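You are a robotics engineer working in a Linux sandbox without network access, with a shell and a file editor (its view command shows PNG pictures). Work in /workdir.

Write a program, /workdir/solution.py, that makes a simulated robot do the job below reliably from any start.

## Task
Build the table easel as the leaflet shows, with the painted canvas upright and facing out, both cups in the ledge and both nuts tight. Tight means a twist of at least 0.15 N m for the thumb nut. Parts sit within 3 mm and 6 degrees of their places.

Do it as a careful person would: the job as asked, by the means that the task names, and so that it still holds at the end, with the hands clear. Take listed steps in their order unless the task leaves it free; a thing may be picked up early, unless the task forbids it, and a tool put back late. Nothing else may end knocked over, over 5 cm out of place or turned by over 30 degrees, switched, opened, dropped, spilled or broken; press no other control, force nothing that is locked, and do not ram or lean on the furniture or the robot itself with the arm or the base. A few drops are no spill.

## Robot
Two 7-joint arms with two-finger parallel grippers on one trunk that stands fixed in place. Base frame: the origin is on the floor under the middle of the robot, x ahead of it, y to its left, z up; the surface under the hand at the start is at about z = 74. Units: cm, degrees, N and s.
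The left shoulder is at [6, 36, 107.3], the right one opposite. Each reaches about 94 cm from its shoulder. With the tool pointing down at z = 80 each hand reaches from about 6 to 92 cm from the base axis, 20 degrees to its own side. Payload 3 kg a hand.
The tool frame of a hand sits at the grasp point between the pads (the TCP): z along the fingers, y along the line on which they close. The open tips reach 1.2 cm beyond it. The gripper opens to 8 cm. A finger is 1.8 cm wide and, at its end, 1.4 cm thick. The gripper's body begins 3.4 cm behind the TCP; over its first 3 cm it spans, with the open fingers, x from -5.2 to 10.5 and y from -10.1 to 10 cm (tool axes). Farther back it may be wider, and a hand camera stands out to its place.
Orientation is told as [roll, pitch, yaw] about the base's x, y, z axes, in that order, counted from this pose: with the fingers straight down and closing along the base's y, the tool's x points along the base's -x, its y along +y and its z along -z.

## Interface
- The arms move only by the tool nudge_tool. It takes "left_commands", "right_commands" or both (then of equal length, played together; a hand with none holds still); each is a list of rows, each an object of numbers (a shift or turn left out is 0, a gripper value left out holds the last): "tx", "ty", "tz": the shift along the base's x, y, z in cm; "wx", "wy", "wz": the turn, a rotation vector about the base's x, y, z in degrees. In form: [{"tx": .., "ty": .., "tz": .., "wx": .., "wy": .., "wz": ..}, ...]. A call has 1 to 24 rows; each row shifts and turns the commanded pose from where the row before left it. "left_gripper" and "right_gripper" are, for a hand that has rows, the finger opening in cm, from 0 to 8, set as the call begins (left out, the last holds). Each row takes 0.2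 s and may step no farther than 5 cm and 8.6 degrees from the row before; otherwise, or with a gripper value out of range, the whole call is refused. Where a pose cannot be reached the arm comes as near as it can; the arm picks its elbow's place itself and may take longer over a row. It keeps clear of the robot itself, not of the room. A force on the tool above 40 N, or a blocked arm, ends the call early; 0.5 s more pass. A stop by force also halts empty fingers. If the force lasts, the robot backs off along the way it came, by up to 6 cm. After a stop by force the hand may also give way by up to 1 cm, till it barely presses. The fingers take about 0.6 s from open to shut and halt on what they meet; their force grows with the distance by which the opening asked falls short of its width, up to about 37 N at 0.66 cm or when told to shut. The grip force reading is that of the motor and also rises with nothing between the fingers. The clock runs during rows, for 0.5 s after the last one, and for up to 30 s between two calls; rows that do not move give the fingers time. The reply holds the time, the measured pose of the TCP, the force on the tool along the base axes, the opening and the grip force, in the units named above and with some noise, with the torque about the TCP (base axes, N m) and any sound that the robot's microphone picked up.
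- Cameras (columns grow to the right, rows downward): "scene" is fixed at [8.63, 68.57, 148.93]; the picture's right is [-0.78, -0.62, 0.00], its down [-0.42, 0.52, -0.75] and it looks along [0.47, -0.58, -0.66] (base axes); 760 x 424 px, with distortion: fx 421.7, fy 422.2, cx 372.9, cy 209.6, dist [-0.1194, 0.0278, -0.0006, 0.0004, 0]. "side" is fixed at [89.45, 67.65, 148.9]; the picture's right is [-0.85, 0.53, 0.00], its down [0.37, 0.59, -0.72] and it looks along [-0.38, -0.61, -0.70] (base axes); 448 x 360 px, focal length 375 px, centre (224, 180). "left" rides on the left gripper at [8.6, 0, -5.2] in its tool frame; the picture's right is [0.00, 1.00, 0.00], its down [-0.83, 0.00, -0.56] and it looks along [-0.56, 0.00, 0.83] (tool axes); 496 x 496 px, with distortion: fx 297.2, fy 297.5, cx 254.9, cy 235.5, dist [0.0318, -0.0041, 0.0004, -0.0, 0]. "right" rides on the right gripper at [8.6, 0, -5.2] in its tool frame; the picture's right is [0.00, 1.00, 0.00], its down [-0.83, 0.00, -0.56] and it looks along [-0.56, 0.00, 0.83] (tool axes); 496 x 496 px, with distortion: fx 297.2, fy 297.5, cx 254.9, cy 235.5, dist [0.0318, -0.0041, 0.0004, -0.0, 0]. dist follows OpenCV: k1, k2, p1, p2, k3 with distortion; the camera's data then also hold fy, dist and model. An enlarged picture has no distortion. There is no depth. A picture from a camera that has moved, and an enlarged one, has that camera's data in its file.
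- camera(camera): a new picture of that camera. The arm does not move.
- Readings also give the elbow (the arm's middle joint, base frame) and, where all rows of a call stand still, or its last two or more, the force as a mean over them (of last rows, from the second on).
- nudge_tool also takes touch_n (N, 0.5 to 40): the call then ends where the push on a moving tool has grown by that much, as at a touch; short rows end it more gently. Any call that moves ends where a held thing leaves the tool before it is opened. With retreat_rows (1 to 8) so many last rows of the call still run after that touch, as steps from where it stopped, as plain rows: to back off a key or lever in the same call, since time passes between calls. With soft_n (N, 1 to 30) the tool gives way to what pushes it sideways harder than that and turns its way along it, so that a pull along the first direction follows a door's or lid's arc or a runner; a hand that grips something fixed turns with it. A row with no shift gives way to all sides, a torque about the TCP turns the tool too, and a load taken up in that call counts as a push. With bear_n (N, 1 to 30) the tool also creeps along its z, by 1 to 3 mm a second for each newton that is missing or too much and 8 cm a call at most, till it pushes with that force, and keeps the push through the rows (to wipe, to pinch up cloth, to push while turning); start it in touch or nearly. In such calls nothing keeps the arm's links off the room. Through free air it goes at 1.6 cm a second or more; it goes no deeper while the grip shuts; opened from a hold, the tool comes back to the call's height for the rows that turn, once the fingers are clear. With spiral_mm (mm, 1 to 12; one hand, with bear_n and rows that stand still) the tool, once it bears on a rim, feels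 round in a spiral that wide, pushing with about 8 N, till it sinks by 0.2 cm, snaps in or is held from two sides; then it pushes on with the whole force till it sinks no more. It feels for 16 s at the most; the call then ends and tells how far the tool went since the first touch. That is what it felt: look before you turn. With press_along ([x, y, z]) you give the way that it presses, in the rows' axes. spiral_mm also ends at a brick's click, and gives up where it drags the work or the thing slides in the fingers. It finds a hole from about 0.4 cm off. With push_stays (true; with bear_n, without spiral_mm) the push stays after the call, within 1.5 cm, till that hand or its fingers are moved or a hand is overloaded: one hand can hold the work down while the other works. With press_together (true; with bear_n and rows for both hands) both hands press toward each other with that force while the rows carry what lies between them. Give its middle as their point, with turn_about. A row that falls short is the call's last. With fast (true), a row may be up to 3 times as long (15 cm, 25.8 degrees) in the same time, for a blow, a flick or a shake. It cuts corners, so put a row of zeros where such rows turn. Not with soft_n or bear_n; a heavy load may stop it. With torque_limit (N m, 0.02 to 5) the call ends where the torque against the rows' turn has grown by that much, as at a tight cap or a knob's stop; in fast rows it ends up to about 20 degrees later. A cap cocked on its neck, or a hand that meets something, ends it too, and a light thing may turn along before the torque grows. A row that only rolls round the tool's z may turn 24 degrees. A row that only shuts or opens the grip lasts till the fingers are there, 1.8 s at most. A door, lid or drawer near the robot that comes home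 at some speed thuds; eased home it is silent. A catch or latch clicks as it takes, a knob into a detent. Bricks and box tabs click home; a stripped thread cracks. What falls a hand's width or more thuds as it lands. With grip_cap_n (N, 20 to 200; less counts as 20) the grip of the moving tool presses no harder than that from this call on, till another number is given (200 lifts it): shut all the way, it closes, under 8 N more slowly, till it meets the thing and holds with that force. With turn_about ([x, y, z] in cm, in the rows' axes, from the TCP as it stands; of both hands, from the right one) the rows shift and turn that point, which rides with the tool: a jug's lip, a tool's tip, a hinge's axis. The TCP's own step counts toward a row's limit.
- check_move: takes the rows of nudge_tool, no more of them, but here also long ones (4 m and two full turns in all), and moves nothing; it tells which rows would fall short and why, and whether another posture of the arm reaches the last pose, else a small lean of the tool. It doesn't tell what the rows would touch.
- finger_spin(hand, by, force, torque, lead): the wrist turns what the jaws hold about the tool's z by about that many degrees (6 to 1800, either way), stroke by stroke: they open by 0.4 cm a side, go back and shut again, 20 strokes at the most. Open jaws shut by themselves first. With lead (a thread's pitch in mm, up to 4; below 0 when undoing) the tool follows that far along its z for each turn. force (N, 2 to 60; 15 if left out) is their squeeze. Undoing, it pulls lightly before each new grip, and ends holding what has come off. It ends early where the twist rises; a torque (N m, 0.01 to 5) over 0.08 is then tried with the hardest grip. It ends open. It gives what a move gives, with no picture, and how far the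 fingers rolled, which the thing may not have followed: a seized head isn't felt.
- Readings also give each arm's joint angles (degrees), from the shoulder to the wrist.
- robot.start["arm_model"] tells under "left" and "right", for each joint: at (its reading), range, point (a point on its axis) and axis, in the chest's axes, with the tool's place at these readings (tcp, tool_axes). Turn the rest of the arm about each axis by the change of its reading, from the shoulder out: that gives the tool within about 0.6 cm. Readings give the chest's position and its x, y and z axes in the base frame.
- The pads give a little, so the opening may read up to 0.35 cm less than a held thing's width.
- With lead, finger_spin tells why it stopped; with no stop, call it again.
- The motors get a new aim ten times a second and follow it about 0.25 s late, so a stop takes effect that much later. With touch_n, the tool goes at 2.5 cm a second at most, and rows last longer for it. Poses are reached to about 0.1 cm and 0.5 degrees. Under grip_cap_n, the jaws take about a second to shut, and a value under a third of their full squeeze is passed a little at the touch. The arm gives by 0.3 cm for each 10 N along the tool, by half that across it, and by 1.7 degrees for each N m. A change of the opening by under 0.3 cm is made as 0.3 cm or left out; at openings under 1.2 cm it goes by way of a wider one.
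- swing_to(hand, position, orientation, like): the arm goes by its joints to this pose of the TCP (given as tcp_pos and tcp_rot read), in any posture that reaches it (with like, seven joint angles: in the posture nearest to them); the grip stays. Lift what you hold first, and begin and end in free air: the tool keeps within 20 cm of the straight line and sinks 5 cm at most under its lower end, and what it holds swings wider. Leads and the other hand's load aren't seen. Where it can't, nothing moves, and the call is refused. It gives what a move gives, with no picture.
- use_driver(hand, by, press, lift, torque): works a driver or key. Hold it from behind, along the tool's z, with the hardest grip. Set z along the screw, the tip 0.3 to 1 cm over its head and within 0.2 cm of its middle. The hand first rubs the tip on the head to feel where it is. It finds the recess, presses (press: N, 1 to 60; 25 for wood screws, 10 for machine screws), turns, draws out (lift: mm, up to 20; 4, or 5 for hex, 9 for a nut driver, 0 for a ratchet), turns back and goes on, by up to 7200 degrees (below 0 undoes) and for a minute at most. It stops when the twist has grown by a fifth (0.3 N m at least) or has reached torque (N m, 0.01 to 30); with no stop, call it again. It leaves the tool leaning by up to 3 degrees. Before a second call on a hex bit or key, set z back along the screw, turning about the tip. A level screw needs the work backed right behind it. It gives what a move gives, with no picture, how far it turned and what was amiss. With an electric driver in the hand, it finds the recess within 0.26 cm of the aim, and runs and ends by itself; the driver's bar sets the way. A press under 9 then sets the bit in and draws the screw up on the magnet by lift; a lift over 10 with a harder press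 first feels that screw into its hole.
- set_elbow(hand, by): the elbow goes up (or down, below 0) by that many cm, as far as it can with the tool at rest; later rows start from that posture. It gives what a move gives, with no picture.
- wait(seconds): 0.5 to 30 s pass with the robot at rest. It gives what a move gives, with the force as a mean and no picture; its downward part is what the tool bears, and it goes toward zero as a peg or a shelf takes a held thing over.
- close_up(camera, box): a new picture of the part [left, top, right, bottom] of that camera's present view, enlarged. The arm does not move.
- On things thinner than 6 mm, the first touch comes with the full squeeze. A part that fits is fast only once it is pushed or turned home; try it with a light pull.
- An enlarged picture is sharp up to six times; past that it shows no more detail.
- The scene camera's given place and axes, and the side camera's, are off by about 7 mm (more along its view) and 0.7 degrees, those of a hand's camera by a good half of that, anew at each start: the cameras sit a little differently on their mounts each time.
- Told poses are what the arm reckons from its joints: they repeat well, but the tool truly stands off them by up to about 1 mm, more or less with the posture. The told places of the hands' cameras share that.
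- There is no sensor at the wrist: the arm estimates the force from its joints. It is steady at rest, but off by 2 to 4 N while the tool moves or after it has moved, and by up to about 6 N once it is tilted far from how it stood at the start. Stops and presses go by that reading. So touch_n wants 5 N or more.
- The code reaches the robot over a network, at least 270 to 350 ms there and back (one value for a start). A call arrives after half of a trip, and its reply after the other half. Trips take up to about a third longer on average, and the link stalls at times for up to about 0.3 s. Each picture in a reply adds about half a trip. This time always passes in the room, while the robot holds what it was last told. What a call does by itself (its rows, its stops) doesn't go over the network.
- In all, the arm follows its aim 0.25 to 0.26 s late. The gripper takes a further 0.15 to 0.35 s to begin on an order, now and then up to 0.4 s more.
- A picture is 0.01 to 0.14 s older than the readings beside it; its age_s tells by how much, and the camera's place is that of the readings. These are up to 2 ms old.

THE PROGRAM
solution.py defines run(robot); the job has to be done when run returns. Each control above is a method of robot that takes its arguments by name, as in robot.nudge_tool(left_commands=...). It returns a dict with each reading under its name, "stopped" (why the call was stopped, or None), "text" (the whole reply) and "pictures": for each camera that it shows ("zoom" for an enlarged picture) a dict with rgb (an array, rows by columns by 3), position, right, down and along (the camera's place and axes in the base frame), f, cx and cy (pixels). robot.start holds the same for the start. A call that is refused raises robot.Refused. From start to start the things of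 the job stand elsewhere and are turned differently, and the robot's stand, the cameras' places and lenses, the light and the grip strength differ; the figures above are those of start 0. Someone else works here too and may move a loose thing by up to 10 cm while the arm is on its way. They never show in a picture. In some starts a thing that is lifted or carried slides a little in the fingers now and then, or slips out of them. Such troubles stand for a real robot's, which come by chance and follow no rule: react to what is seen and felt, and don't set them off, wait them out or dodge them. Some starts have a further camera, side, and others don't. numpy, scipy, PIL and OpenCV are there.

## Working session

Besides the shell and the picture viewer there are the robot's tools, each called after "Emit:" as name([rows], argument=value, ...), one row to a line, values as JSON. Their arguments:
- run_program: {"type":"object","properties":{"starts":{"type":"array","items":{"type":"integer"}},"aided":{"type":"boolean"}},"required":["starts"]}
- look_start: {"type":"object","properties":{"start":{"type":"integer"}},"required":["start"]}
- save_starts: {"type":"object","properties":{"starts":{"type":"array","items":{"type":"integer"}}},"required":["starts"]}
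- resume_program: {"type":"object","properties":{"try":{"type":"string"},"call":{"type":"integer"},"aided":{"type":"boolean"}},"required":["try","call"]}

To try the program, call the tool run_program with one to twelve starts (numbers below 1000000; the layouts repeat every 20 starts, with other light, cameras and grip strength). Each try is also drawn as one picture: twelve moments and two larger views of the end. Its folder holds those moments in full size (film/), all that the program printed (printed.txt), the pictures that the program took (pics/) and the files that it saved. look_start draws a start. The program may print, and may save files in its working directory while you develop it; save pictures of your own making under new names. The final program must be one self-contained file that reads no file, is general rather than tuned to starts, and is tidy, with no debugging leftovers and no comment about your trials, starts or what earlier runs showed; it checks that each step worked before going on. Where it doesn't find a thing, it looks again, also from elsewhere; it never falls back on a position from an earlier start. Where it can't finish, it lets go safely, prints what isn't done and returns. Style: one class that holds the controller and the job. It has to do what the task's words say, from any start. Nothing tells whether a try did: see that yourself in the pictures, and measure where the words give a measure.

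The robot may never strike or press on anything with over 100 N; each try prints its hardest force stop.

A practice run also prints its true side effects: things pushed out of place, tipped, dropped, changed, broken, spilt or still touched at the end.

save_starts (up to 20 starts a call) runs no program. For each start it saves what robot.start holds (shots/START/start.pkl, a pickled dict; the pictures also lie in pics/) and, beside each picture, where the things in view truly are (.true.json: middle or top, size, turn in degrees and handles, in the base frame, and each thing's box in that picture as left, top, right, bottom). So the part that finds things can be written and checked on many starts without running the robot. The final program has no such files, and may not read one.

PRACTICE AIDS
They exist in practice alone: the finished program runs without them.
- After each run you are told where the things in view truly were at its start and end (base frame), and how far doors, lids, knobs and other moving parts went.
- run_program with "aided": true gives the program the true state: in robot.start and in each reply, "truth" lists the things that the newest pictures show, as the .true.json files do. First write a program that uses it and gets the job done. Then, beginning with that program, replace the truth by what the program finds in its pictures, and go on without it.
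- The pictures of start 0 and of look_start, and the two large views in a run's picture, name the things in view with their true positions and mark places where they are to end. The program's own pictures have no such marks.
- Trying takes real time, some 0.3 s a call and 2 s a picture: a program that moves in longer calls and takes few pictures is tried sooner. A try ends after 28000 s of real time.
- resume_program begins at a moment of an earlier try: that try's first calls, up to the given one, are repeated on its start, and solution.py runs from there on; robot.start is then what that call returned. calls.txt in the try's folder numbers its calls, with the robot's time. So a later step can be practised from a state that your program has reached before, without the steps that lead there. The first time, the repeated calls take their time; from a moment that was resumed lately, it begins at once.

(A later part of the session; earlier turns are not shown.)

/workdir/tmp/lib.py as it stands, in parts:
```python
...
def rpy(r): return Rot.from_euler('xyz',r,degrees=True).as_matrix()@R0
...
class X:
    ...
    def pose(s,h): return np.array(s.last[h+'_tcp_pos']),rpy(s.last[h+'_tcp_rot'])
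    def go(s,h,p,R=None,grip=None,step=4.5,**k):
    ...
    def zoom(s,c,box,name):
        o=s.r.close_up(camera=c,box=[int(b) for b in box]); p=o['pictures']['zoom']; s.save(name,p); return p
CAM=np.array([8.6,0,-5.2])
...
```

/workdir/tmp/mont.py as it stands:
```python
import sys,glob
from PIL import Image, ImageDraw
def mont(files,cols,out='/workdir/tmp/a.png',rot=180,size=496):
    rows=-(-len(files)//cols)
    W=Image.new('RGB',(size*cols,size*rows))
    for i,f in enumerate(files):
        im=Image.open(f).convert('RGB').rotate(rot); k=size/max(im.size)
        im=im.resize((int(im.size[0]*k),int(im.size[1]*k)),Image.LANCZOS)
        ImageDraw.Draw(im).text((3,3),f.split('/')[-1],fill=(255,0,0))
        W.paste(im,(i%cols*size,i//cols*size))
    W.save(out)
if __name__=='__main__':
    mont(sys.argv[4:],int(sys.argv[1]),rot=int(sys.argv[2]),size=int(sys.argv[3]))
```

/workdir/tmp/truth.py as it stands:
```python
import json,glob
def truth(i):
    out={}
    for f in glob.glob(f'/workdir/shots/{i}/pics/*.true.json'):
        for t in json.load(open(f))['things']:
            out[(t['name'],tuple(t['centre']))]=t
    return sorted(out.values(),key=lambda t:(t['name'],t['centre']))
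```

View /workdir/tmp/a.png

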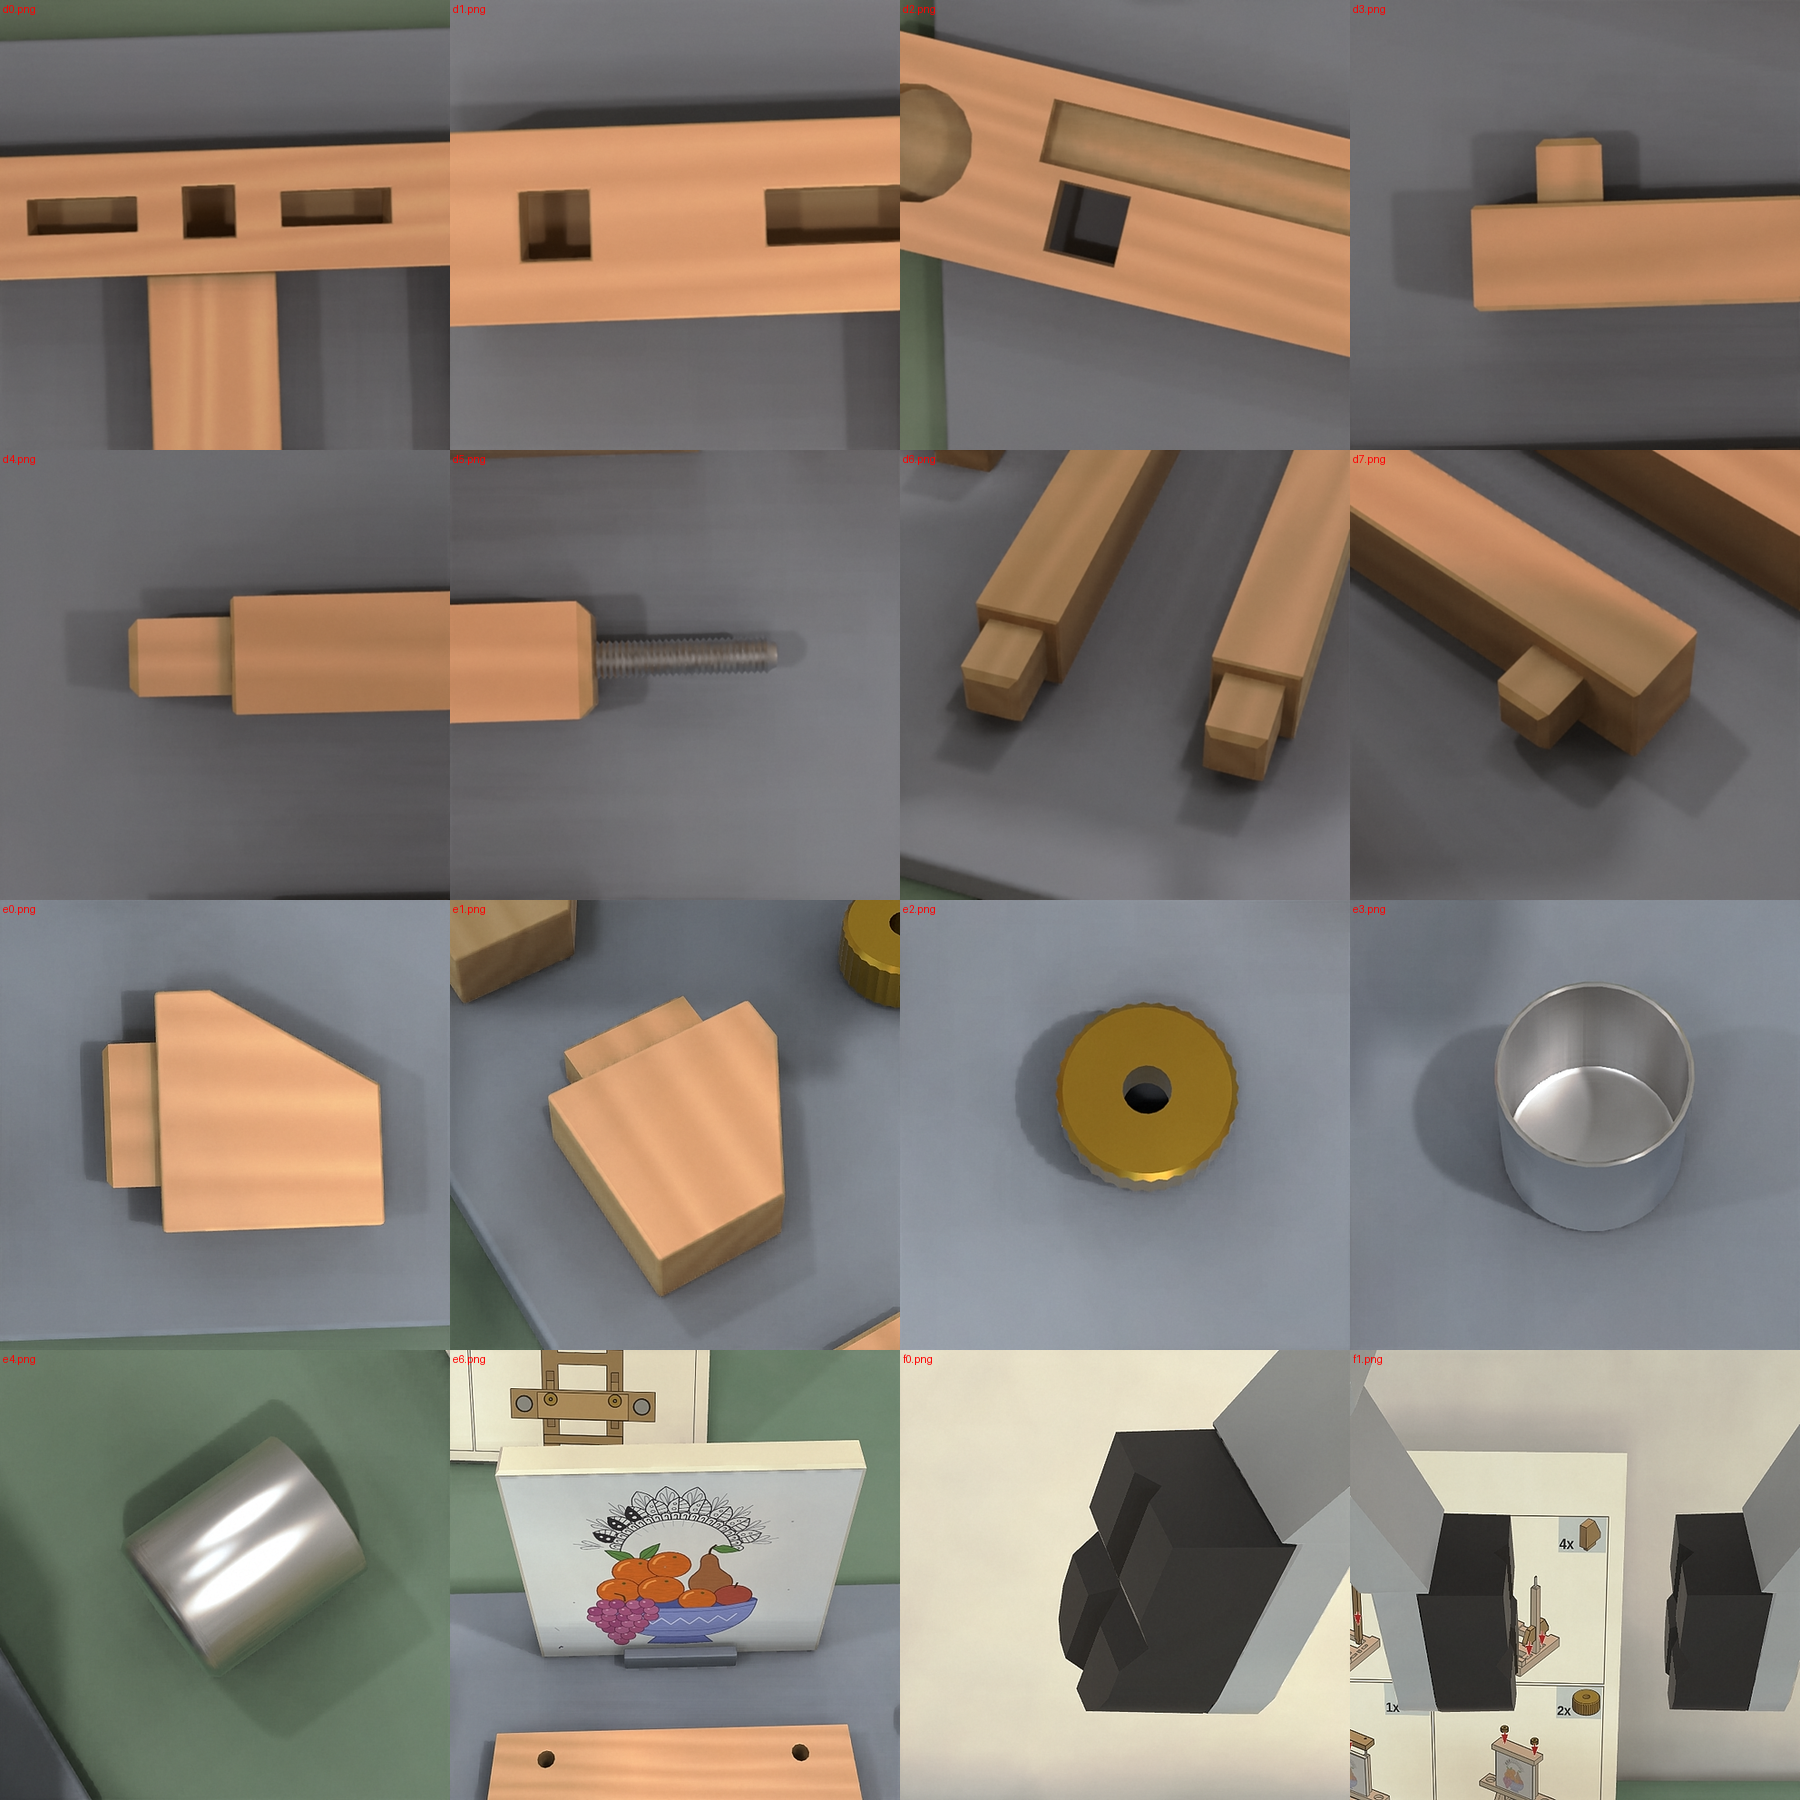

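```bash
cd /workdir; cat > tmp/geo.py <<'E'
import pickle,cv2,numpy as np
from scipy.spatial.transform import Rotation as Rot
from scipy.optimize import least_squares
from scipy.ndimage import map_coordinates
def T6(v):
    T=np.eye(4); T[:3,:3]=Rot.from_rotvec(v[3:6],degrees=True).as_matrix(); T[:3,3]=v[:3]; return T
def load(f):
    p=pickle.load(open(f,'rb'))
    T=np.eye(4); T[:3,:3]=Rot.from_matrix(np.c_[p['right'],p['down'],p['along']]).as_matrix(); T[:3,3]=p['position']; p['T']=T
    p['im']=cv2.GaussianBlur(p['rgb'].astype('f'),(0,0),0.8)
    return p
def pr(p,T,P,o=0.0):
    c=(P-T[:3,3])@T[:3,:3]
    return np.c_[p['cx']+o+p['f']*c[:,0]/c[:,2],p['cy']+o+p['f']*c[:,1]/c[:,2]]
def rect(x,y,w,h,z):
    c=np.array([[x-w/2,y-h/2,z],[x+w/2,y-h/2,z],[x+w/2,y+h/2,z],[x-w/2,y+h/2,z]]); return [(c[i],c[(i+1)%4]) for i in range(4)]
def search(p,uv,n,r):
    t=np.arange(-r-1,r+1.01,0.5); tang=n[:,::-1]*[1,-1]
    prof=0
    for s in (-1.5,0,1.5):
        q=uv[:,None]+t[None,:,None]*n[:,None]+s*tang[:,None]
        prof=prof+cv2.remap(p['im'],q[...,0].astype('f'),q[...,1].astype('f'),cv2.INTER_LINEAR)
    g=np.linalg.norm(prof[:,2:]-prof[:,:-2],axis=2)/3; t=t[1:-1]
    k=np.clip(np.argmax(g,1),1,len(t)-2); i=np.arange(len(k))
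    a,b,c=g[i,k-1],g[i,k],g[i,k+1]
    off=t[k]+0.5*np.clip(0.5*(a-c)/(a-2*b+c-1e-6),-1,1)
    return off,b
def rectify(p,T,F,xr,yr,z,s):
    X,Y=np.meshgrid(np.arange(xr[0],xr[1],1/s),np.arange(yr[1],yr[0],-1/s))
    P=np.c_[X.ravel(),Y.ravel(),np.full(X.size,z)]@F[:3,:3].T+F[:3,3]
    uv=pr(p,T,P).astype('f').reshape(*X.shape,2)
    return cv2.remap(p['rgb'][:,:,::-1].copy(),uv[...,0],uv[...,1],cv2.INTER_CUBIC)
E
cat > tmp/cal.py <<'E'
import sys; sys.path.insert(0,'tmp')
from geo import *
np.set_printoptions(precision=3,suppress=True,linewidth=150)
d='runs/006_start0/'
names=['L%d'%i for i in range(9)]+['d0','d1']+['R%d'%i for i in range(6)]
V=[load(d+n+'.pkl') for n in names]
def model(g):
    E=[]
    for s in (-1,1):
        x=s*g[0]
        E+=rect(x,0,g[1],g[1],0)+rect(x,g[2],g[3],g[4],0)+rect(x,-g[2],g[3],g[4],0)+rect(x,g[5],g[6],g[6],0)
        E+=rect(x,0,g[7],19,0)
    E=np.array(E); w=np.array([.25,.5,.75])
    P=(E[:,None,0]*(1-w[:,None])+E[:,None,1]*w[:,None]).reshape(-1,3); D=np.repeat(E[:,1]-E[:,0],3,0)
    return P,D/np.linalg.norm(D,axis=1)[:,None]
g0=np.array([6,1.26,3.1,.86,2.66,-7.7,1.06,3.0])
nv=len(V)
def unpack(x): return x[:6],x[6:12],x[12:18],x[18:26],x[26:].reshape(-1,3)
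def base(b): return T6([56.8,10.8,77.5,0,0,-178])@T6(b)
def cam(x,i):
    b,cl,cr,g,e=unpack(x); T=V[i]['T']@T6(cl if V[i]['hand']=='left' else cr); T[:3,3]+=e[i]; return T
def uvs(x,i):
    b,cl,cr,g,e=unpack(x); B=base(b); P,D=model(g); P=P@B[:3,:3].T+B[:3,3]; D=D@B[:3,:3].T
    T=cam(x,i); uv=pr(V[i],T,P,O); t=pr(V[i],T,P+.1*D,O)-uv; t/=np.linalg.norm(t,axis=1)[:,None]
    return uv,t[:,::-1]*[1,-1]
O=float(sys.argv[1])
x=np.r_[np.zeros(18),g0,np.zeros(3*nv)]
# coarse shift per view
sh=[]
for i,p in enumerate(V):
    uv,n=uvs(x,i); gx=cv2.Sobel(p['im'].mean(2),-1,1,0); gy=cv2.Sobel(p['im'].mean(2),-1,0,1)
    best=(-1,)
    R=int(p['f']/28*1.0)
    for a in range(-R,R+1):
        for c in range(-R,R+1):
            q=np.round(uv+[a,c]).astype(int); ok=(q>=0).all(1)&(q[:,0]<gx.shape[1])&(q[:,1]<gx.shape[0]); q=q[ok]
            s=np.sqrt(np.abs(gx[q[:,1],q[:,0]]*n[ok,0]+gy[q[:,1],q[:,0]]*n[ok,1])).sum()
            if s>best[0]: best=(s,a,c)
    sh.append(np.array(best[1:]))
for it,r in enumerate([4,4,3,2,2,2]):
    M=[]
    for i,p in enumerate(V):
        uv,n=uvs(x,i)
        if it==0: uv=uv+sh[i]
        off,s=search(p,uv,n,r); ok=(s>8)&(uv>8).all(1)&(uv[:,0]<p['im'].shape[1]-8)&(uv[:,1]<p['im'].shape[0]-8)
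        M.append((uv+off[:,None]*n,n,ok))
    def res(x):
        out=[]
        for i in range(nv):
            uv,_=uvs(x,i); q,n,ok=M[i]; out.append(((uv-q)*n).sum(1)[ok]/.3)
        return np.r_[np.concatenate(out),x[26:]/.03]
    s=least_squares(res,x,loss='soft_l1',x_scale=1,max_nfev=15); x=s.x
b,cl,cr,g,e=unpack(x)
print('base',b,'\nleft',cl,'\nright',cr,'\ng',g,'med',np.median(np.abs(s.fun))*.3)
for n,k in zip(names,e): print(n,k*10,end=' ')
pickle.dump((base(b),T6(cl),T6(cr)),open('tmp/cal0.pkl','wb'))
E
python3 tmp/cal.py 0; python3 tmp/cal.py -0.5 | head -4
```

```text
base [ 0.027 -0.095  0.018 -0.092 -0.064  0.072] 
left [-0.188 -0.135  0.035  0.053  0.169 -0.122] 
right [ 0.226 -0.2   -0.441 -0.044  0.247 -0.087] 
g [ 6.007  1.277  3.104  0.875  2.688 -7.707  1.086  2.995] med 0.10441026902547182
L0 [-0.072 -0.3    0.333] L1 [-0.05   0.121 -0.084] L2 [-0.063 -0.178 -0.107] L3 [-0.084 -0.246 -0.097] L4 [ 0.019 -0.284  0.062] L5 [ 0.158 -0.134 -0.057] L6 [ 0.244 -0.046  0.284] L7 [ 0.099 -0.302  0.023] L8 [ 0.151 -0.235  0.044] d0 [ 0.05  -0.266 -0.164] d1 [ 0.077 -0.088 -0.141] R0 [-0.437  0.376  0.018] R1 [-1.076  0.687  0.045] R2 [0.463 0.185 0.098] R3 [-0.135  0.445 -0.296] R4 [0.119 1.609 0.138] R5 [-0.161  0.977 -0.025] base [ 0.028 -0.093  0.021 -0.089 -0.065  0.101] 
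left [-0.199 -0.139  0.037  0.083  0.155 -0.15 ] 
right [ 0.214 -0.206 -0.439 -0.011  0.231 -0.112] 
g [ 6.007  1.277  3.104  0.875  2.688 -7.707  1.086  2.995] med 0.10375472009023914
```

```bash
cd /workdir; cat > tmp/meas.py <<'E'
import sys; sys.path.insert(0,'tmp')
from geo import *
np.set_printoptions(precision=3,suppress=True,linewidth=150)
d='runs/006_start0/'
B,CL,CR=pickle.load(open('tmp/cal0.pkl','rb'))
def circ(x,y,r,z,n=24):
    a=np.arange(n+1)*2*np.pi/n; c=np.c_[x+r*np.cos(a),y+r*np.sin(a),0*a+z]; return [(c[i],c[i+1]) for i in range(n)]
def poly(pts,z): c=np.c_[pts,[z]*len(pts)]; return [(c[i],c[(i+1)%len(c)]) for i in range(len(c))]
def fit(names,pose,model,g0,rs=(8,6,4,2,2)):
    V=[load(d+n+'.pkl') for n in names]
    def uvs(x,p):
        F=T6([*pose[:3],0,0,pose[3]])@T6([x[0],x[1],0,0,0,x[2]]); E=np.array(model(x[3:])); w=np.array([.2,.4,.6,.8])
        P=(E[:,None,0]*(1-w[:,None])+E[:,None,1]*w[:,None]).reshape(-1,3); D=np.repeat(E[:,1]-E[:,0],4,0); D/=np.linalg.norm(D,axis=1)[:,None]
        P=P@F[:3,:3].T+F[:3,3]; D=D@F[:3,:3].T; T=p['T']@(CL if p['hand']=='left' else CR)
        uv=pr(p,T,P); t=pr(p,T,P+.1*D)-uv; t/=np.linalg.norm(t,axis=1)[:,None]
        return uv,t[:,::-1]*[1,-1]
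    x=np.r_[0,0,0,g0]; x0=x.copy()
    for r in rs:
        M=[]
        for p in V:
            uv,n=uvs(x,p); off,s=search(p,uv,n,r*max(1,p['f']/900)); ok=(s>4)&(uv>8).all(1)&(uv[:,0]<p['im'].shape[1]-8)&(uv[:,1]<p['im'].shape[0]-8)
            M.append((uv+off[:,None]*n,n,ok))
        f=lambda x:np.r_[np.concatenate([((uvs(x,p)[0]-q)*n).sum(1)[ok]/.5 for p,(q,n,ok) in zip(V,M)]),(x-x0)*.5]
        s=least_squares(f,x,loss='soft_l1'); x=s.x
    print(names,x[:3],x[3:],np.median(abs(s.fun))*.5)
def ledge(g):
    E=rect(0,0,g[0],g[1],0)+rect(0,g[2],g[3],g[4],0)
    for s in (-1,1): E+=rect(s*g[5],g[6],g[7],g[7],0)+circ(s*g[8],g[9],g[10],0)
    return E
fit(['Le','d2'],[58.9,37.8,76.7,76],ledge,[27,5.6,-.9,15.1,1.7,6,1.3,1.9,11,0,1.55])
fit(['e5'],[56.8,-14.4,76.7,-88],lambda g:rect(0,0,g[0],g[1],0)+circ(g[2],g[3],g[4],0,8)+circ(-g[2],g[3],g[4],0,8),[17,5,6,1.2,.4])
fit(['e2'],[50.2,-4.6,76.1,0],lambda g:circ(0,0,g[0],0)+circ(0,0,g[1],0),[1.2,.33])
fit(['e3'],[59.7,-28.6,78.3,0],lambda g:circ(0,0,g[0],0),[1.5])
# groove floor / recess floor
p=load(d+'d2.pkl'); F=T6([58.9,37.8,76.7,0,0,76])
E
python3 tmp/meas.py
```

```text
['Le', 'd2'] [0.071 0.127 0.445] [27.056  5.627 -1.164 15.216  1.723  5.989  1.     1.926 11.     0.005  1.589] 0.2838375440836058
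['e5'] [-0.039 -0.018 -0.259] [17.002  4.994  6.01   1.204  0.421] 0.08317683073283164
['e2'] [0.014 0.014 0.782] [1.242 0.335] 0.47700854265652803
['e3'] [-0.107 -0.006 -2.612] [1.467] 0.6406173072466774
```

```bash
cd /workdir; cat tmp/lib.py > solution.py; cat >> solution.py <<'E'
import os
def run(robot):
    x=X(robot)
    print(os.getcwd(), os.path.exists('/workdir/tmp/lib.py'))
    R=rpy([0,21,0])
    x.go('left',np.array([54,47,127])-R@CAM,R)
    for i,y in enumerate([-28,-3]):
        x.go('right',np.array([54,y,127])-R@CAM,R)
        x.zoom('right',[83,0,413,330],'S%d'%i)
    x.go('right',np.array([45,-45,127])-R@CAM,R)
    for i,y in enumerate([47,22]):
        x.go('left',np.array([54,y,127])-R@CAM,R)
        x.zoom('left',[83,0,413,330],'S%d'%(3-i))
    pickle.dump(robot.start.get('truth'),open('truth.pkl','wb'))
E
```

```text
(no output)
```

Emit:
run_program(starts=[10,12], aided=true)

```text
start 10: the program ran to its end; ended at 14 s after 10 calls; force stops 0; side effects: none; picture: runs/007_start10/film.png
truly, at the start (base frame, cm): easel base middle [60.1, 12.1, 76.2], turned -90.0 degrees; front stretcher middle [55.6, 34.0, 75.8], turned -90.0 degrees; upright middle [45.9, 37.5, 75.8], turned -155.0 degrees; corner brace middle [47.4, -2.0, 75.6], turned -110.0 degrees; corner brace middle [47.4, -9.7, 75.6], turned -110.0 degrees; upright middle [50.9, 37.5, 75.8], turned -155.0 degrees; corner brace middle [47.5, -17.4, 75.6], turned -110.0 degrees; corner brace middle [47.5, -25.1, 75.6], turned -110.0 degrees; canvas ledge middle [73.7, 39.2, 75.7], turned 65.0 degrees; painted canvas middle [69.7, -9.9, 82.4], turned -90.0 degrees; clamp rail middle [61.5, -9.4, 75.8], turned -90.0 degrees; dipper cup middle [75.9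, 5.8, 75.7], turned 18.0 degrees; dipper cup middle [39.0, 8.6, 75.5], turned 93.0 degrees; thumb nut middle [47.6, 5.9, 75.5], turned -43.0 degrees; thumb nut middle [55.4, 0.4, 75.5], turned -7.0 degrees; long grey parts board middle [58.1, 12.1, 75.0], turned -90.0 degrees
truly, at the end (base frame, cm): easel base middle [60.1, 12.1, 76.2], turned -90.0 degrees; front stretcher middle [55.6, 34.0, 75.8], turned -90.0 degrees; upright middle [45.9, 37.5, 75.8], turned -155.0 degrees; corner brace middle [47.4, -2.0, 75.6], turned -110.0 degrees; corner brace middle [47.4, -9.7, 75.6], turned -110.0 degrees; upright middle [50.9, 37.5, 75.8], turned -155.0 degrees; corner brace middle [47.5, -17.4, 75.6], turned -110.0 degrees; corner brace middle [47.5, -25.1, 75.6], turned -110.0 degrees; canvas ledge middle [73.7, 39.2, 75.7], turned 65.0 degrees; painted canvas middle [69.7, -9.9, 82.4], turned -90.0 degrees; clamp rail middle [61.5, -9.4, 75.8], turned -90.0 degrees; dipper cup middle [75.9, 5.8, 75.7], turned 18.0 degrees; dipper cup middle [39.0, 8.6, 75.5], turned 93.0 degrees; thumb nut middle [47.6, 5.9, 75.5], turned -43.0 degrees; thumb nut middle [55.4, 0.4, 75.5], turned -7.0 degrees; folded white t-shirt middle [53.7, -47.0, 77.1], turned -89.0 degrees
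/workdir/runs/007_start10 True

start 12: the program ran to its end; ended at 15 s after 10 calls; force stops 0; side effects: none; picture: runs/007_start12/film.png
truly, at the start (base frame, cm): easel base middle [44.4, 17.8, 76.2], turned -88.0 degrees; front stretcher middle [46.2, 40.0, 75.8], turned -90.0 degrees; upright middle [36.5, 43.5, 75.8], turned -130.0 degrees; corner brace middle [37.8, 4.0, 75.6], turned -109.0 degrees; corner brace middle [37.8, -3.7, 75.6], turned -109.0 degrees; upright middle [41.5, 43.5, 75.8], turned -130.0 degrees; corner brace middle [37.8, -11.4, 75.6], turned -109.0 degrees; corner brace middle [37.8, -19.1, 75.6], turned -109.0 degrees; canvas ledge middle [64.9, 34.2, 75.6], turned -77.0 degrees; painted canvas middle [60.0, -4.0, 82.4], turned -90.0 degrees; clamp rail middle [51.8, -3.5, 75.8], turned -90.0 degrees; dipper cup middle [65.2, 2.0, 76.1], turned 24.0 degrees; dipper cup middle [49.9, -15.9, 76.6], turned -152.0 degrees; thumb nut middle [43.5, 5.2, 75.5], turned 121.0 degrees; thumb nut middle [44.7, -1.5, 75.5], turned 90.0 degrees; yellow t-shirt middle [70.7, -40.4, 76.8], its own corners (two of the hem, then the upper outer ends) [[77.0, -42.2, 74.2], [74.1, -33.5, 74.2], [71.1, -30.8, 74.1], [75.1, -48.6, 74.1]], the middle of its top edge [60.7, -38.3, 74.2], 20% lying open
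truly, at the end (base frame, cm): easel base middle [44.4, 17.8, 76.2], turned -88.0 degrees; front stretcher middle [46.2, 40.0, 75.8], turned -90.0 degrees; upright middle [36.5, 43.5, 75.8], turned -130.0 degrees; corner brace middle [37.8, 4.0, 75.6], turned -109.0 degrees; corner brace middle [37.8, -3.7, 75.6], turned -109.0 degrees; upright middle [41.5, 43.5, 75.8], turned -130.0 degrees; corner brace middle [37.8, -11.4, 75.6], turned -109.0 degrees; corner brace middle [37.8, -19.1, 75.6], turned -109.0 degrees; canvas ledge middle [64.9, 34.2, 75.6], turned -77.0 degrees; painted canvas middle [60.0, -4.0, 82.4], turned -90.0 degrees; clamp rail middle [51.8, -3.5, 75.8], turned -90.0 degrees; dipper cup middle [65.2, 2.0, 76.1], turned 24.0 degrees; dipper cup middle [49.9, -15.9, 76.6], turned -152.0 degrees; thumb nut middle [43.5, 5.2, 75.5], turned 121.0 degrees; thumb nut middle [44.7, -1.5, 75.5], turned 90.0 degrees; folded white t-shirt middle [43.7, -42.0, 77.1], turned -89.0 degrees
/workdir/runs/007_start12 True
```

```bash
cd /workdir; python3 tmp/mont.py 4 180 496 runs/00*_start10/S{3,2,1,0}.png runs/00*_start12/S{3,2,1,0}.png
```

```text
(no output)
```

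View /workdir/tmp/a.png

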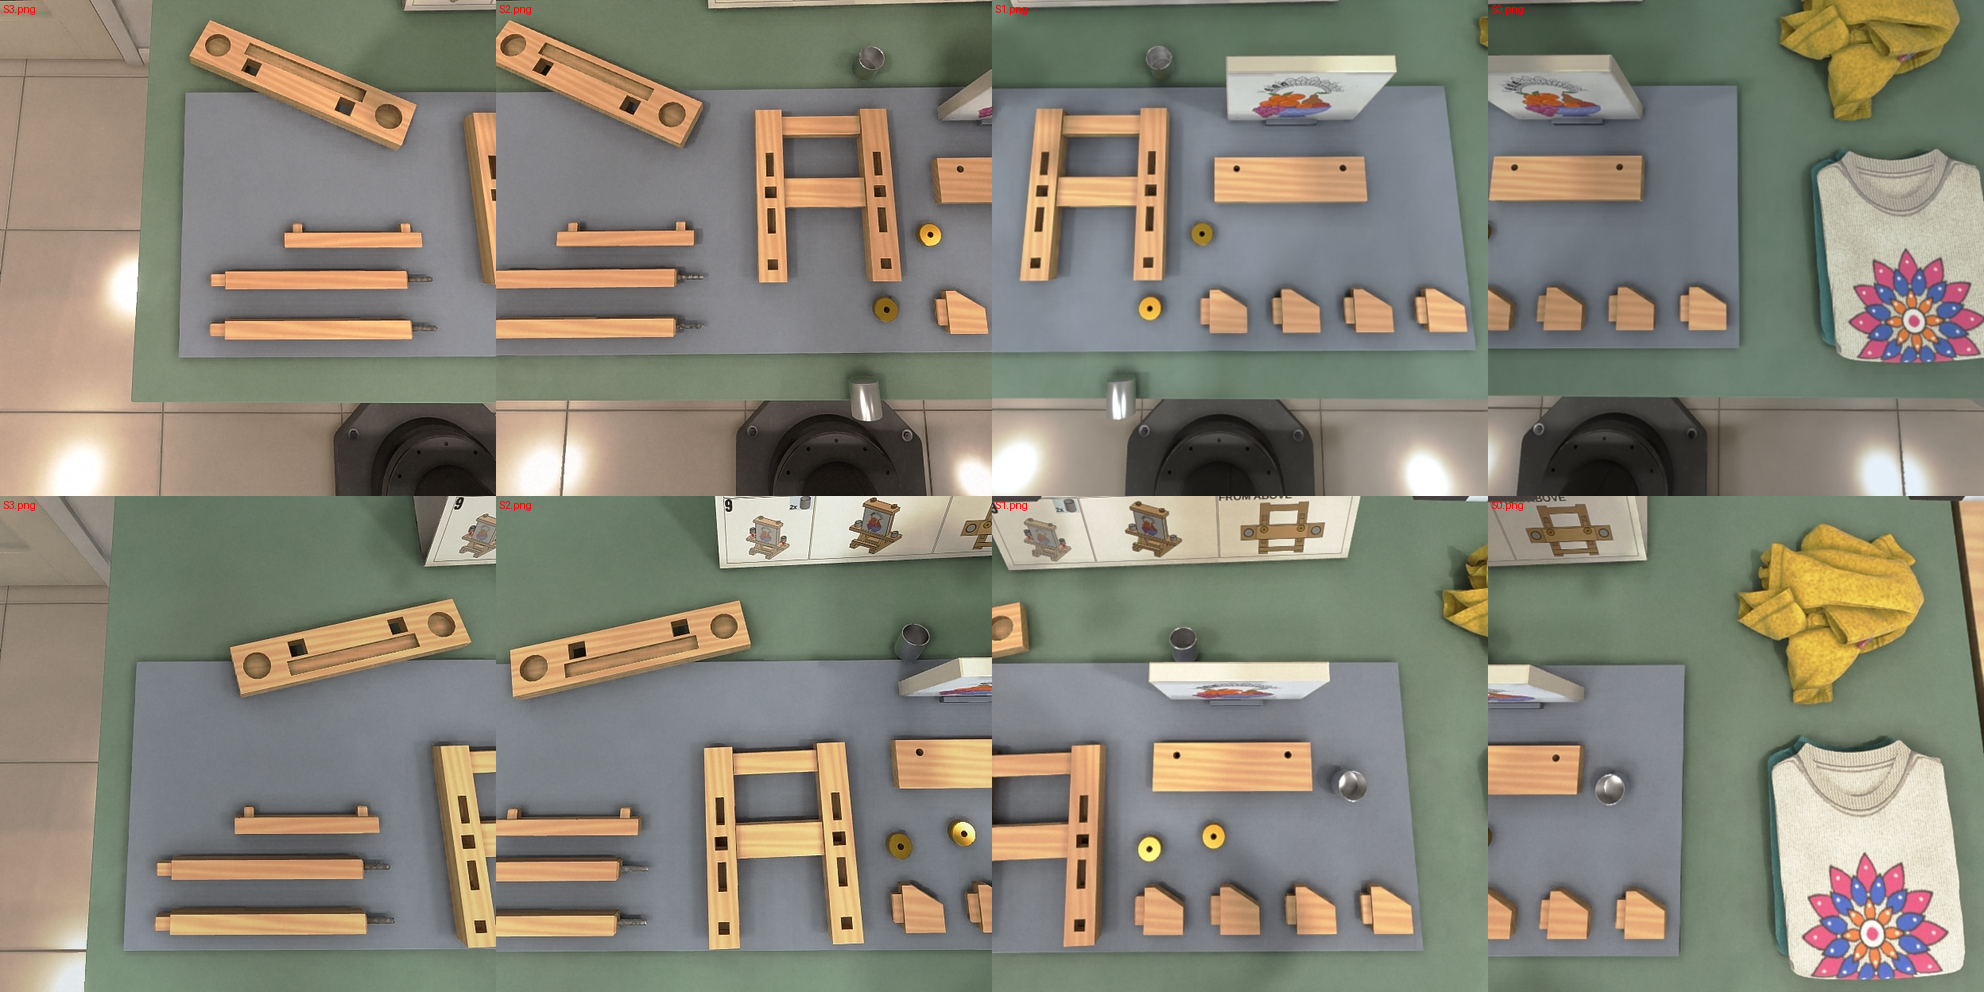

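```bash
mkdir -p /workdir/src; cd /workdir
cat > src/a_model.py <<'E'
"""Builds the table easel with two arms, guided by the hand cameras and by touch.

Lengths are in cm, angles in degrees, forces in N. A pose is a 4 x 4 matrix. The easel's axes
are x across, y to the back and z up, and each part has these axes once it is in its place.
"""
import itertools
from types import SimpleNamespace as Record

import cv2
import numpy as np
from scipy import ndimage
from scipy.spatial import ConvexHull
from scipy.spatial.transform import Rotation

X, Y, Z = np.eye(3)
HANDS = ("left", "right")
OTHER = {"left": "right", "right": "left"}
SIDE = {"left": 1, "right": -1}
TOOL_DOWN = np.diag([-1.0, 1.0, -1.0, 1.0])
TABLE_TOP = 74.0
BOARD_THICKNESS = 0.9


# ---------------------------------------------------------------- poses

def pose(shift=(0, 0, 0), turn=(0, 0, 0)):
    """The pose with this origin and this rotation vector."""
    matrix = np.eye(4)
    matrix[:3, :3] = cv2.Rodrigues(np.radians(np.array(turn, float)))[0]
    matrix[:3, 3] = shift
    return matrix


def inverse(frame):
    return np.linalg.inv(frame)


def apply(frame, points):
    return np.asarray(points, float) @ frame[:3, :3].T + frame[:3, 3]


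def length(vector):
    return np.linalg.norm(vector, axis=-1)


def unit(vector):
    vector = np.asarray(vector, float)
    return vector / np.maximum(length(vector), 1e-9)[..., None]


def shifted(frame, shift):
    return pose(shift) @ frame


def placed_at(frame, origin):
    return shifted(frame, origin - frame[:3, 3])


def difference(start, end):
    """The shift and the rotation vector that lead from one pose to another."""
    turn = Rotation.from_matrix(end[:3, :3] @ start[:3, :3].T).as_rotvec(degrees=True)
    return end[:3, 3] - start[:3, 3], turn


def between(start, end, share):
    shift, turn = difference(start, end)
    return placed_at(pose(turn=turn * share) @ start, start[:3, 3] + shift * share)


def swing(start, end):
    """The smallest rotation vector that turns one direction into another."""
    axis = np.cross(start, end)
    return unit(axis) * np.degrees(np.arctan2(length(axis), np.dot(start, end)))


def frame_of(origin, z_axis, x_towards):
    z_axis = unit(z_axis)
    y_axis = unit(np.cross(z_axis, x_towards))
    matrix = np.eye(4)
    matrix[:3] = np.column_stack([np.cross(y_axis, z_axis), y_axis, z_axis, origin])
    return matrix


def heading(frame):
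    return np.degrees(np.arctan2(frame[1, 0], frame[0, 0]))


# ---------------------------------------------------------------- shapes

def solid(corners):
    """A convex body: its corners, its planes and its edges with their two face normals."""
    corners = np.unique(np.round(corners, 5), axis=0)
    hull = ConvexHull(corners)
    edges = []
    for face, neighbours in enumerate(hull.neighbors):
        for k, other in enumerate(neighbours):
            normals = hull.equations[[face, other], :3]
            if other > face and normals[0] @ normals[1] < 0.9999:
                edges.append((*corners[np.delete(hull.simplices[face], k)], *normals))
    return Record(corners=corners, planes=np.unique(hull.equations.round(4), axis=0),
                  edges=edges, faces=corners[hull.simplices])


def rectangle(x, y, width, depth):
    return np.array([x, y]) + np.array([[-1, -1], [1, -1], [1, 1], [-1, 1]]) * [width, depth] / 2


def circle(x, y, radius, sides=24):
    angles = np.arange(sides) * 2 * np.pi / sides
    return np.column_stack([x + radius * np.cos(angles), y + radius * np.sin(angles)])


def prism(outline, bottom, top, bevels=(0, 0), frame=np.eye(4)):
    """A solid over an outline, with its lower and upper end bevelled."""
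    middle, half = outline.mean(0), np.ptp(outline, axis=0) / 2
    levels = [(bottom, bevels[0]), (bottom + bevels[0], 0), (top - bevels[1], 0), (top, bevels[1])]
    return solid(apply(frame, [[*(middle + (point - middle) * (1 - inset / half)), z]
                               for z, inset in levels for point in outline]))


def rim(outline, z, facing=1):
    """The edges round a hole in a level face."""
    points = np.column_stack([outline, np.full(len(outline), z)])
    return [(a, b, facing * Z, facing * Z) for a, b in zip(points, np.roll(points, 1, axis=0))]


def depth_in(planes, points):
    """How far points lie outside a convex body; below zero inside."""
    return (points @ planes[:, :3].T + planes[:, 3]).max(axis=1)


def surface_points(solids, spacing=0.7):
    points = []
    for a, b, c in np.concatenate([body.faces for body in solids]):
        steps = int(max(length(b - a), length(c - a), length(c - b)) / spacing) + 1
        u, v = np.mgrid[:steps + 1, :steps + 1].reshape(2, -1) / steps
        points.append((a + np.outer(u, b - a) + np.outer(v, c - a))[u + v <= 1.001])
    points = np.concatenate(points)
    keep = np.unique(np.round(points / spacing), axis=0, return_index=True)[1]
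    return np.concatenate([points[keep]] + [body.corners for body in solids])


def shape(solids, rims=(), plain=(), colour=None, **more):
    """A part's model: points on the edges that a camera can find, and its bulk.

    Plain solids add to the bulk but give no edges.
    """
    bodies = list(solids) + list(plain)
    edges = [(body, edge) for body in solids for edge in body.edges] + [(None, e) for e in rims]
    rows = []
    for number, (owner, (a, b, first, second)) in enumerate(edges):
        count = int(np.ceil(length(b - a) / min(0.6, 0.2 + 0.03 * length(b - a))))
        points = a + np.outer((np.arange(count) + 0.5) / count, b - a)
        for body in bodies:
            if owner is not None and body is not owner:
                points = points[depth_in(body.planes, points) > 0.07]
        rows += [[*p, *unit(b - a), *first, *second, number] for p in points]
    rows = np.array(rows)
    corners = np.concatenate([body.corners for body in bodies])
    normals = rows[:, 6:12].reshape(-1, 2, 3)
    bend = (normals[:, 0] * normals[:, 1]).sum(1)
    return Record(solids=bodies, points=rows[:, :3], along=rows[:, 3:6], normals=normals,
                  edge=rows[:, 12].astype(int), sharp=(bend < 0.6) | (bend > 0.9999),
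                  corners=corners, middle=(corners.min(0) + corners.max(0)) / 2,
                  size=length(np.ptp(corners, axis=0)), colour=colour, **more)


def gripper_solids(opening):
    """The hand in its tool frame; the first two solids are the finger tips."""
    solids = [prism(rectangle(0, s * (opening / 2 + 0.7), 1.8, 1.4), -0.95, 1.2) for s in (-1, 1)]
    for s in (-1, 1):
        solids.append(solid([[x, s * (opening / 2 + y), z] for x in (-0.95, 0.95) for y, z in
                             [(0.7, -0.9), (1.4, -0.9), (2.6, -2.4), (2.6, -3.4), (1.2, -3.4)]]))
    return solids + HAND_BODY


HAND_BODY = [
    prism(rectangle(0, 0, 3.9, 20.6), -11.2, -3.4),
    prism(rectangle(-4.05, 0, 2.4, 3.4), -8.2, -4.45),
    prism(rectangle(0, 0.7, 4.6, 19.6), -15.3, -11.2),
    prism(circle(0, 0, 4.7, 10), -25.0, -11.0),
    prism(rectangle(0, 0, 1.1, 1.1), 0, 5.8, frame=pose((2.8, 0, -9.7), (0, 69, 0))),
    prism(rectangle(0, 0, 2.8, 2.9), -1.2, 1.2, frame=pose((9.0, 0, -6.75), (0, -34, 0))),
]


def grasp(point, approach, camera_side, tilt, width):
    """A hold on a part: the tool's pose in the part's frame, and the width between the pads.

    A tilt above zero raises the camera away from the part, one below zero lowers it.
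    """
    frame = frame_of(point, approach, camera_side) @ pose(turn=(0, tilt, 0))
    return Record(frame=frame, width=width)


def part_shapes():
    """The parts as the leaflet names them.

    rests: the part's axes that can point up when it lies loose; turns: turns about z that
    leave it the same; grasps: holds that can put it in its place; lifts: further holds that
    only get it off the table; lead: how far it goes in.
    """
    both = (-1, 1)
    quarters = [pose(turn=(0, 0, angle))[:3, :3] for angle in (0, 90, 180, 270)]
    twelfths = [pose(turn=(0, 0, angle))[:3, :3] for angle in range(0, 360, 30)]
    holes = [(0, 1.28, 1.28), (-3.1, 0.88, 2.68), (3.1, 0.88, 2.68), (-7.7, 1.08, 1.08)]
    brace_side = np.array([[-2.2, 0], [2.1, 0], [2.1, 4], [-0.4, 4], [-2.2, 1]])
    return {
        "base": shape(
            [prism(rectangle(6 * s, 0, 3, 19), 0, 2.6) for s in both],
            [e for s in both for y, w, d in holes for e in rim(rectangle(6 * s, y, w, d), 2.6)],
            [prism(rectangle(0, 0, 9, 3.2), 0, 2.2), prism(rectangle(0, 7.8, 9, 2.4), 0, 2.2)],
            "warm", count=1, rests=[Z], turns=[0], lead=0, lifts=[],
            grasps=[grasp((0, 0, 1.5), -Z, s * X, 0, 3.2) for s in both]
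            + [grasp((6 * r, 0.8, 1.5), -Z, s * Y, 0, 3) for r in both for s in both]),
        "stretcher": shape(
            [prism(rectangle(0, 0, 15, 1.8), 0, 1.6, (0.05, 0.05))]
            + [prism(rectangle(6 * s, 0, 1, 1), -1, 0, (0.12, 0)) for s in both],
            colour="warm", count=1, rests=[Y, Z, -Z], turns=[0, 180], lead=1.0,
            grasps=[grasp((0, 0, 1.2), -Z, s * X, 0, 1.8) for s in both],
            lifts=[grasp((3.8 * s, 0.75 * up, 0.8), -up * Y, -s * X, tilt, 1.6)
                   for tilt in (35, 25) for s in both for up in both]
            + [grasp((3.8 * s, 0, 0.05), Z, -s * X, 25, 1.8) for s in both]),
        "upright": shape(
            [prism(rectangle(0, 0, 1.8, 1.8), 0, 19.8, (0.05, 0.3)),
             prism(rectangle(0, 0, 1.2, 1.2), -1.6, 0, (0.14, 0))],
            plain=[prism(circle(0, 0, 0.3, 8), 19.8, 22.6)],
            colour="warm", count=2, rests=[Y], turns=[0, 90, 180, 270], lead=1.6, lifts=[],
            grasps=[grasp(q @ (0, 0.7, 8), q @ -Y, -Z, 30, 1.8) for q in quarters]),
        "brace": shape(
            [solid([[0.7 * s, y, z] for s in both for y, z in brace_side]),
             prism(rectangle(0, 0, 0.8, 2.6), -1, 0, (0.12, 0))],
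            colour="warm", count=4, rests=[X, -X, -Y, -Z], turns=[0], lead=1.0,
            grasps=[grasp((0, -0.3, 2.3), -Z, -Y, -35, 1.4)],
            lifts=[grasp((0.8 * s, -0.05, 0.6), -s * X, -Z, tilt, 4.3)
                   for tilt in (-12, 0) for s in both]
            + [grasp((0, 0, 1.6), Y, Z, 0, 1.4), grasp((0, 0.8, 0.8), Z, Y, 0, 1.4)]),
        "ledge": shape(
            [prism(rectangle(0, 0, 27, 5.6), 0, 1.8)],
            rim(rectangle(0, -1.15, 15.2, 1.7), 1.8)
            + [e for s in both for e in rim(circle(11 * s, 0, 1.6), 1.8)
               + rim(rectangle(6 * s, 1, 1.92, 1.92), 1.8)
               + rim(rectangle(6 * s, 1, 1.92, 1.92), 0, -1)],
            colour="warm", count=1, rests=[Z], turns=[0], lead=18.6, lifts=[],
            grasps=[grasp((10.6 * s, 0, 1.7), -Z, s * X, -25, 5.6) for s in both]),
        "canvas": shape(
            [prism(rectangle(0, 0, 15, 1.6), 0, 15)],
            colour="white", count=1, rests=[Z], turns=[0], lead=1.0, lifts=[],
            grasps=[grasp((1.5 * s, 0, 13.9), -Z, s * X, 0, 1.6) for s in both]),
        "rail": shape(
            [prism(rectangle(0, 0, 17, 5), 0, 1.8)],
            [e for s in both for z, facing in ((1.8, 1), (0, -1))
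             for e in rim(circle(6 * s, 1.2, 0.42, 16), z, facing)],
            colour="warm", count=1, rests=[Z], turns=[0], lead=2.8, lifts=[],
            grasps=[grasp((0, 0, 1.5), -Z, s * X, 0, 5) for s in both]),
        "nut": shape(
            [prism(circle(0, 0, 1.23), 0, 1.2, (0.08, 0.08))], rim(circle(0, 0, 0.335, 12), 1.2),
            colour="warm", count=2, rests=[Z], turns=range(0, 360, 30), lead=0, lifts=[],
            grasps=[grasp((0, 0, 1.45), -Z, q @ X, 0, 2.45) for q in twelfths]),
        "cup": shape(
            [prism(circle(0, 0, 1.5), 0, 3.4)], rim(circle(0, 0, 1.4), 3.4),
            count=2, rests=[Z, X, -Z], turns=range(0, 360, 30), lead=1.0, lifts=[],
            grasps=[grasp((offset * q @ X) + 2.4 * Z, -Z, q @ X, tilt, 3)
                    for tilt, offset in ((-30, 0), (-48, 0.15)) for q in twelfths]),
    }


SHAPES = part_shapes()
SHAPES["board"] = shape([prism(rectangle(0, 0, 82, 30), 0, BOARD_THICKNESS)], turns=[0, 180])
SHAPES["leaflet"] = shape([solid([[x, y, z] for x in (-21, 21) for y, z in
                                  [(0, 0), (13, 26.5), (19.3, 0)]])], turns=[0])
STUD = shape([prism(circle(0, 0, 0.28, 16), 0, 2.8, (0, 0.07))])

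# The leaflet's steps, each with its part's pose on the base.
STEPS = (
    [("stretcher", pose((0, -7.7, 2.6)))]
    + [("upright", pose((x, 0, 2.6))) for x in (6, -6)]
    + [("brace", pose((x, 0, 2.6), (0, 0, yaw)) @ pose((0, -3.1, 0)))
       for yaw in (0, 180) for x in (6, -6)]
    + [("ledge", pose((0, -1, 6.6))), ("canvas", pose((0, -2.15, 7.5))),
       ("rail", pose((0, -1.2, 22.5)))]
    + [("nut", pose((x, 0, 24.3))) for x in (6, -6)]
    + [("cup", pose((x, -1, 7.4))) for x in (11, -11)])
E
python3 - <<'E'
import time,sys
sys.path.insert(0,'/workdir/src')
t=time.time()
from a_model import *
print(time.time()-t, {k:len(s.points) for k,s in SHAPES.items()}, len(surface_points(gripper_solids(8))))
g=SHAPES['brace'].grasps[0].frame; print(g.round(2), apply(g,[8.6,0,-5.2]))
print(HAND_BODY[-1].corners.round(2)[::2],HAND_BODY[-2].corners.round(2)[::2])
E
```

```text
1.3470242023468018 {'base': 604, 'stretcher': 416, 'upright': 340, 'brace': 214, 'ledge': 566, 'canvas': 228, 'rail': 272, 'nut': 372, 'cup': 432, 'board': 764, 'leaflet': 468} 3348
[[ 0.   -1.    0.    0.  ]
 [-0.82  0.    0.57 -0.3 ]
 [-0.57  0.   -0.82  2.3 ]
 [ 0.    0.    0.    1.  ]] [  0.         -10.32730505   1.62683328]
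[[ 7.17 -1.45 -6.54]
 [ 8.51 -1.45 -8.53]
 [ 9.49 -1.45 -4.97]
 [10.83 -1.45 -6.96]] [[  2.6   -0.55  -9.19]
 [  3.    -0.55 -10.21]
 [  8.02  -0.55  -7.11]
 [  8.41  -0.55  -8.13]]
```

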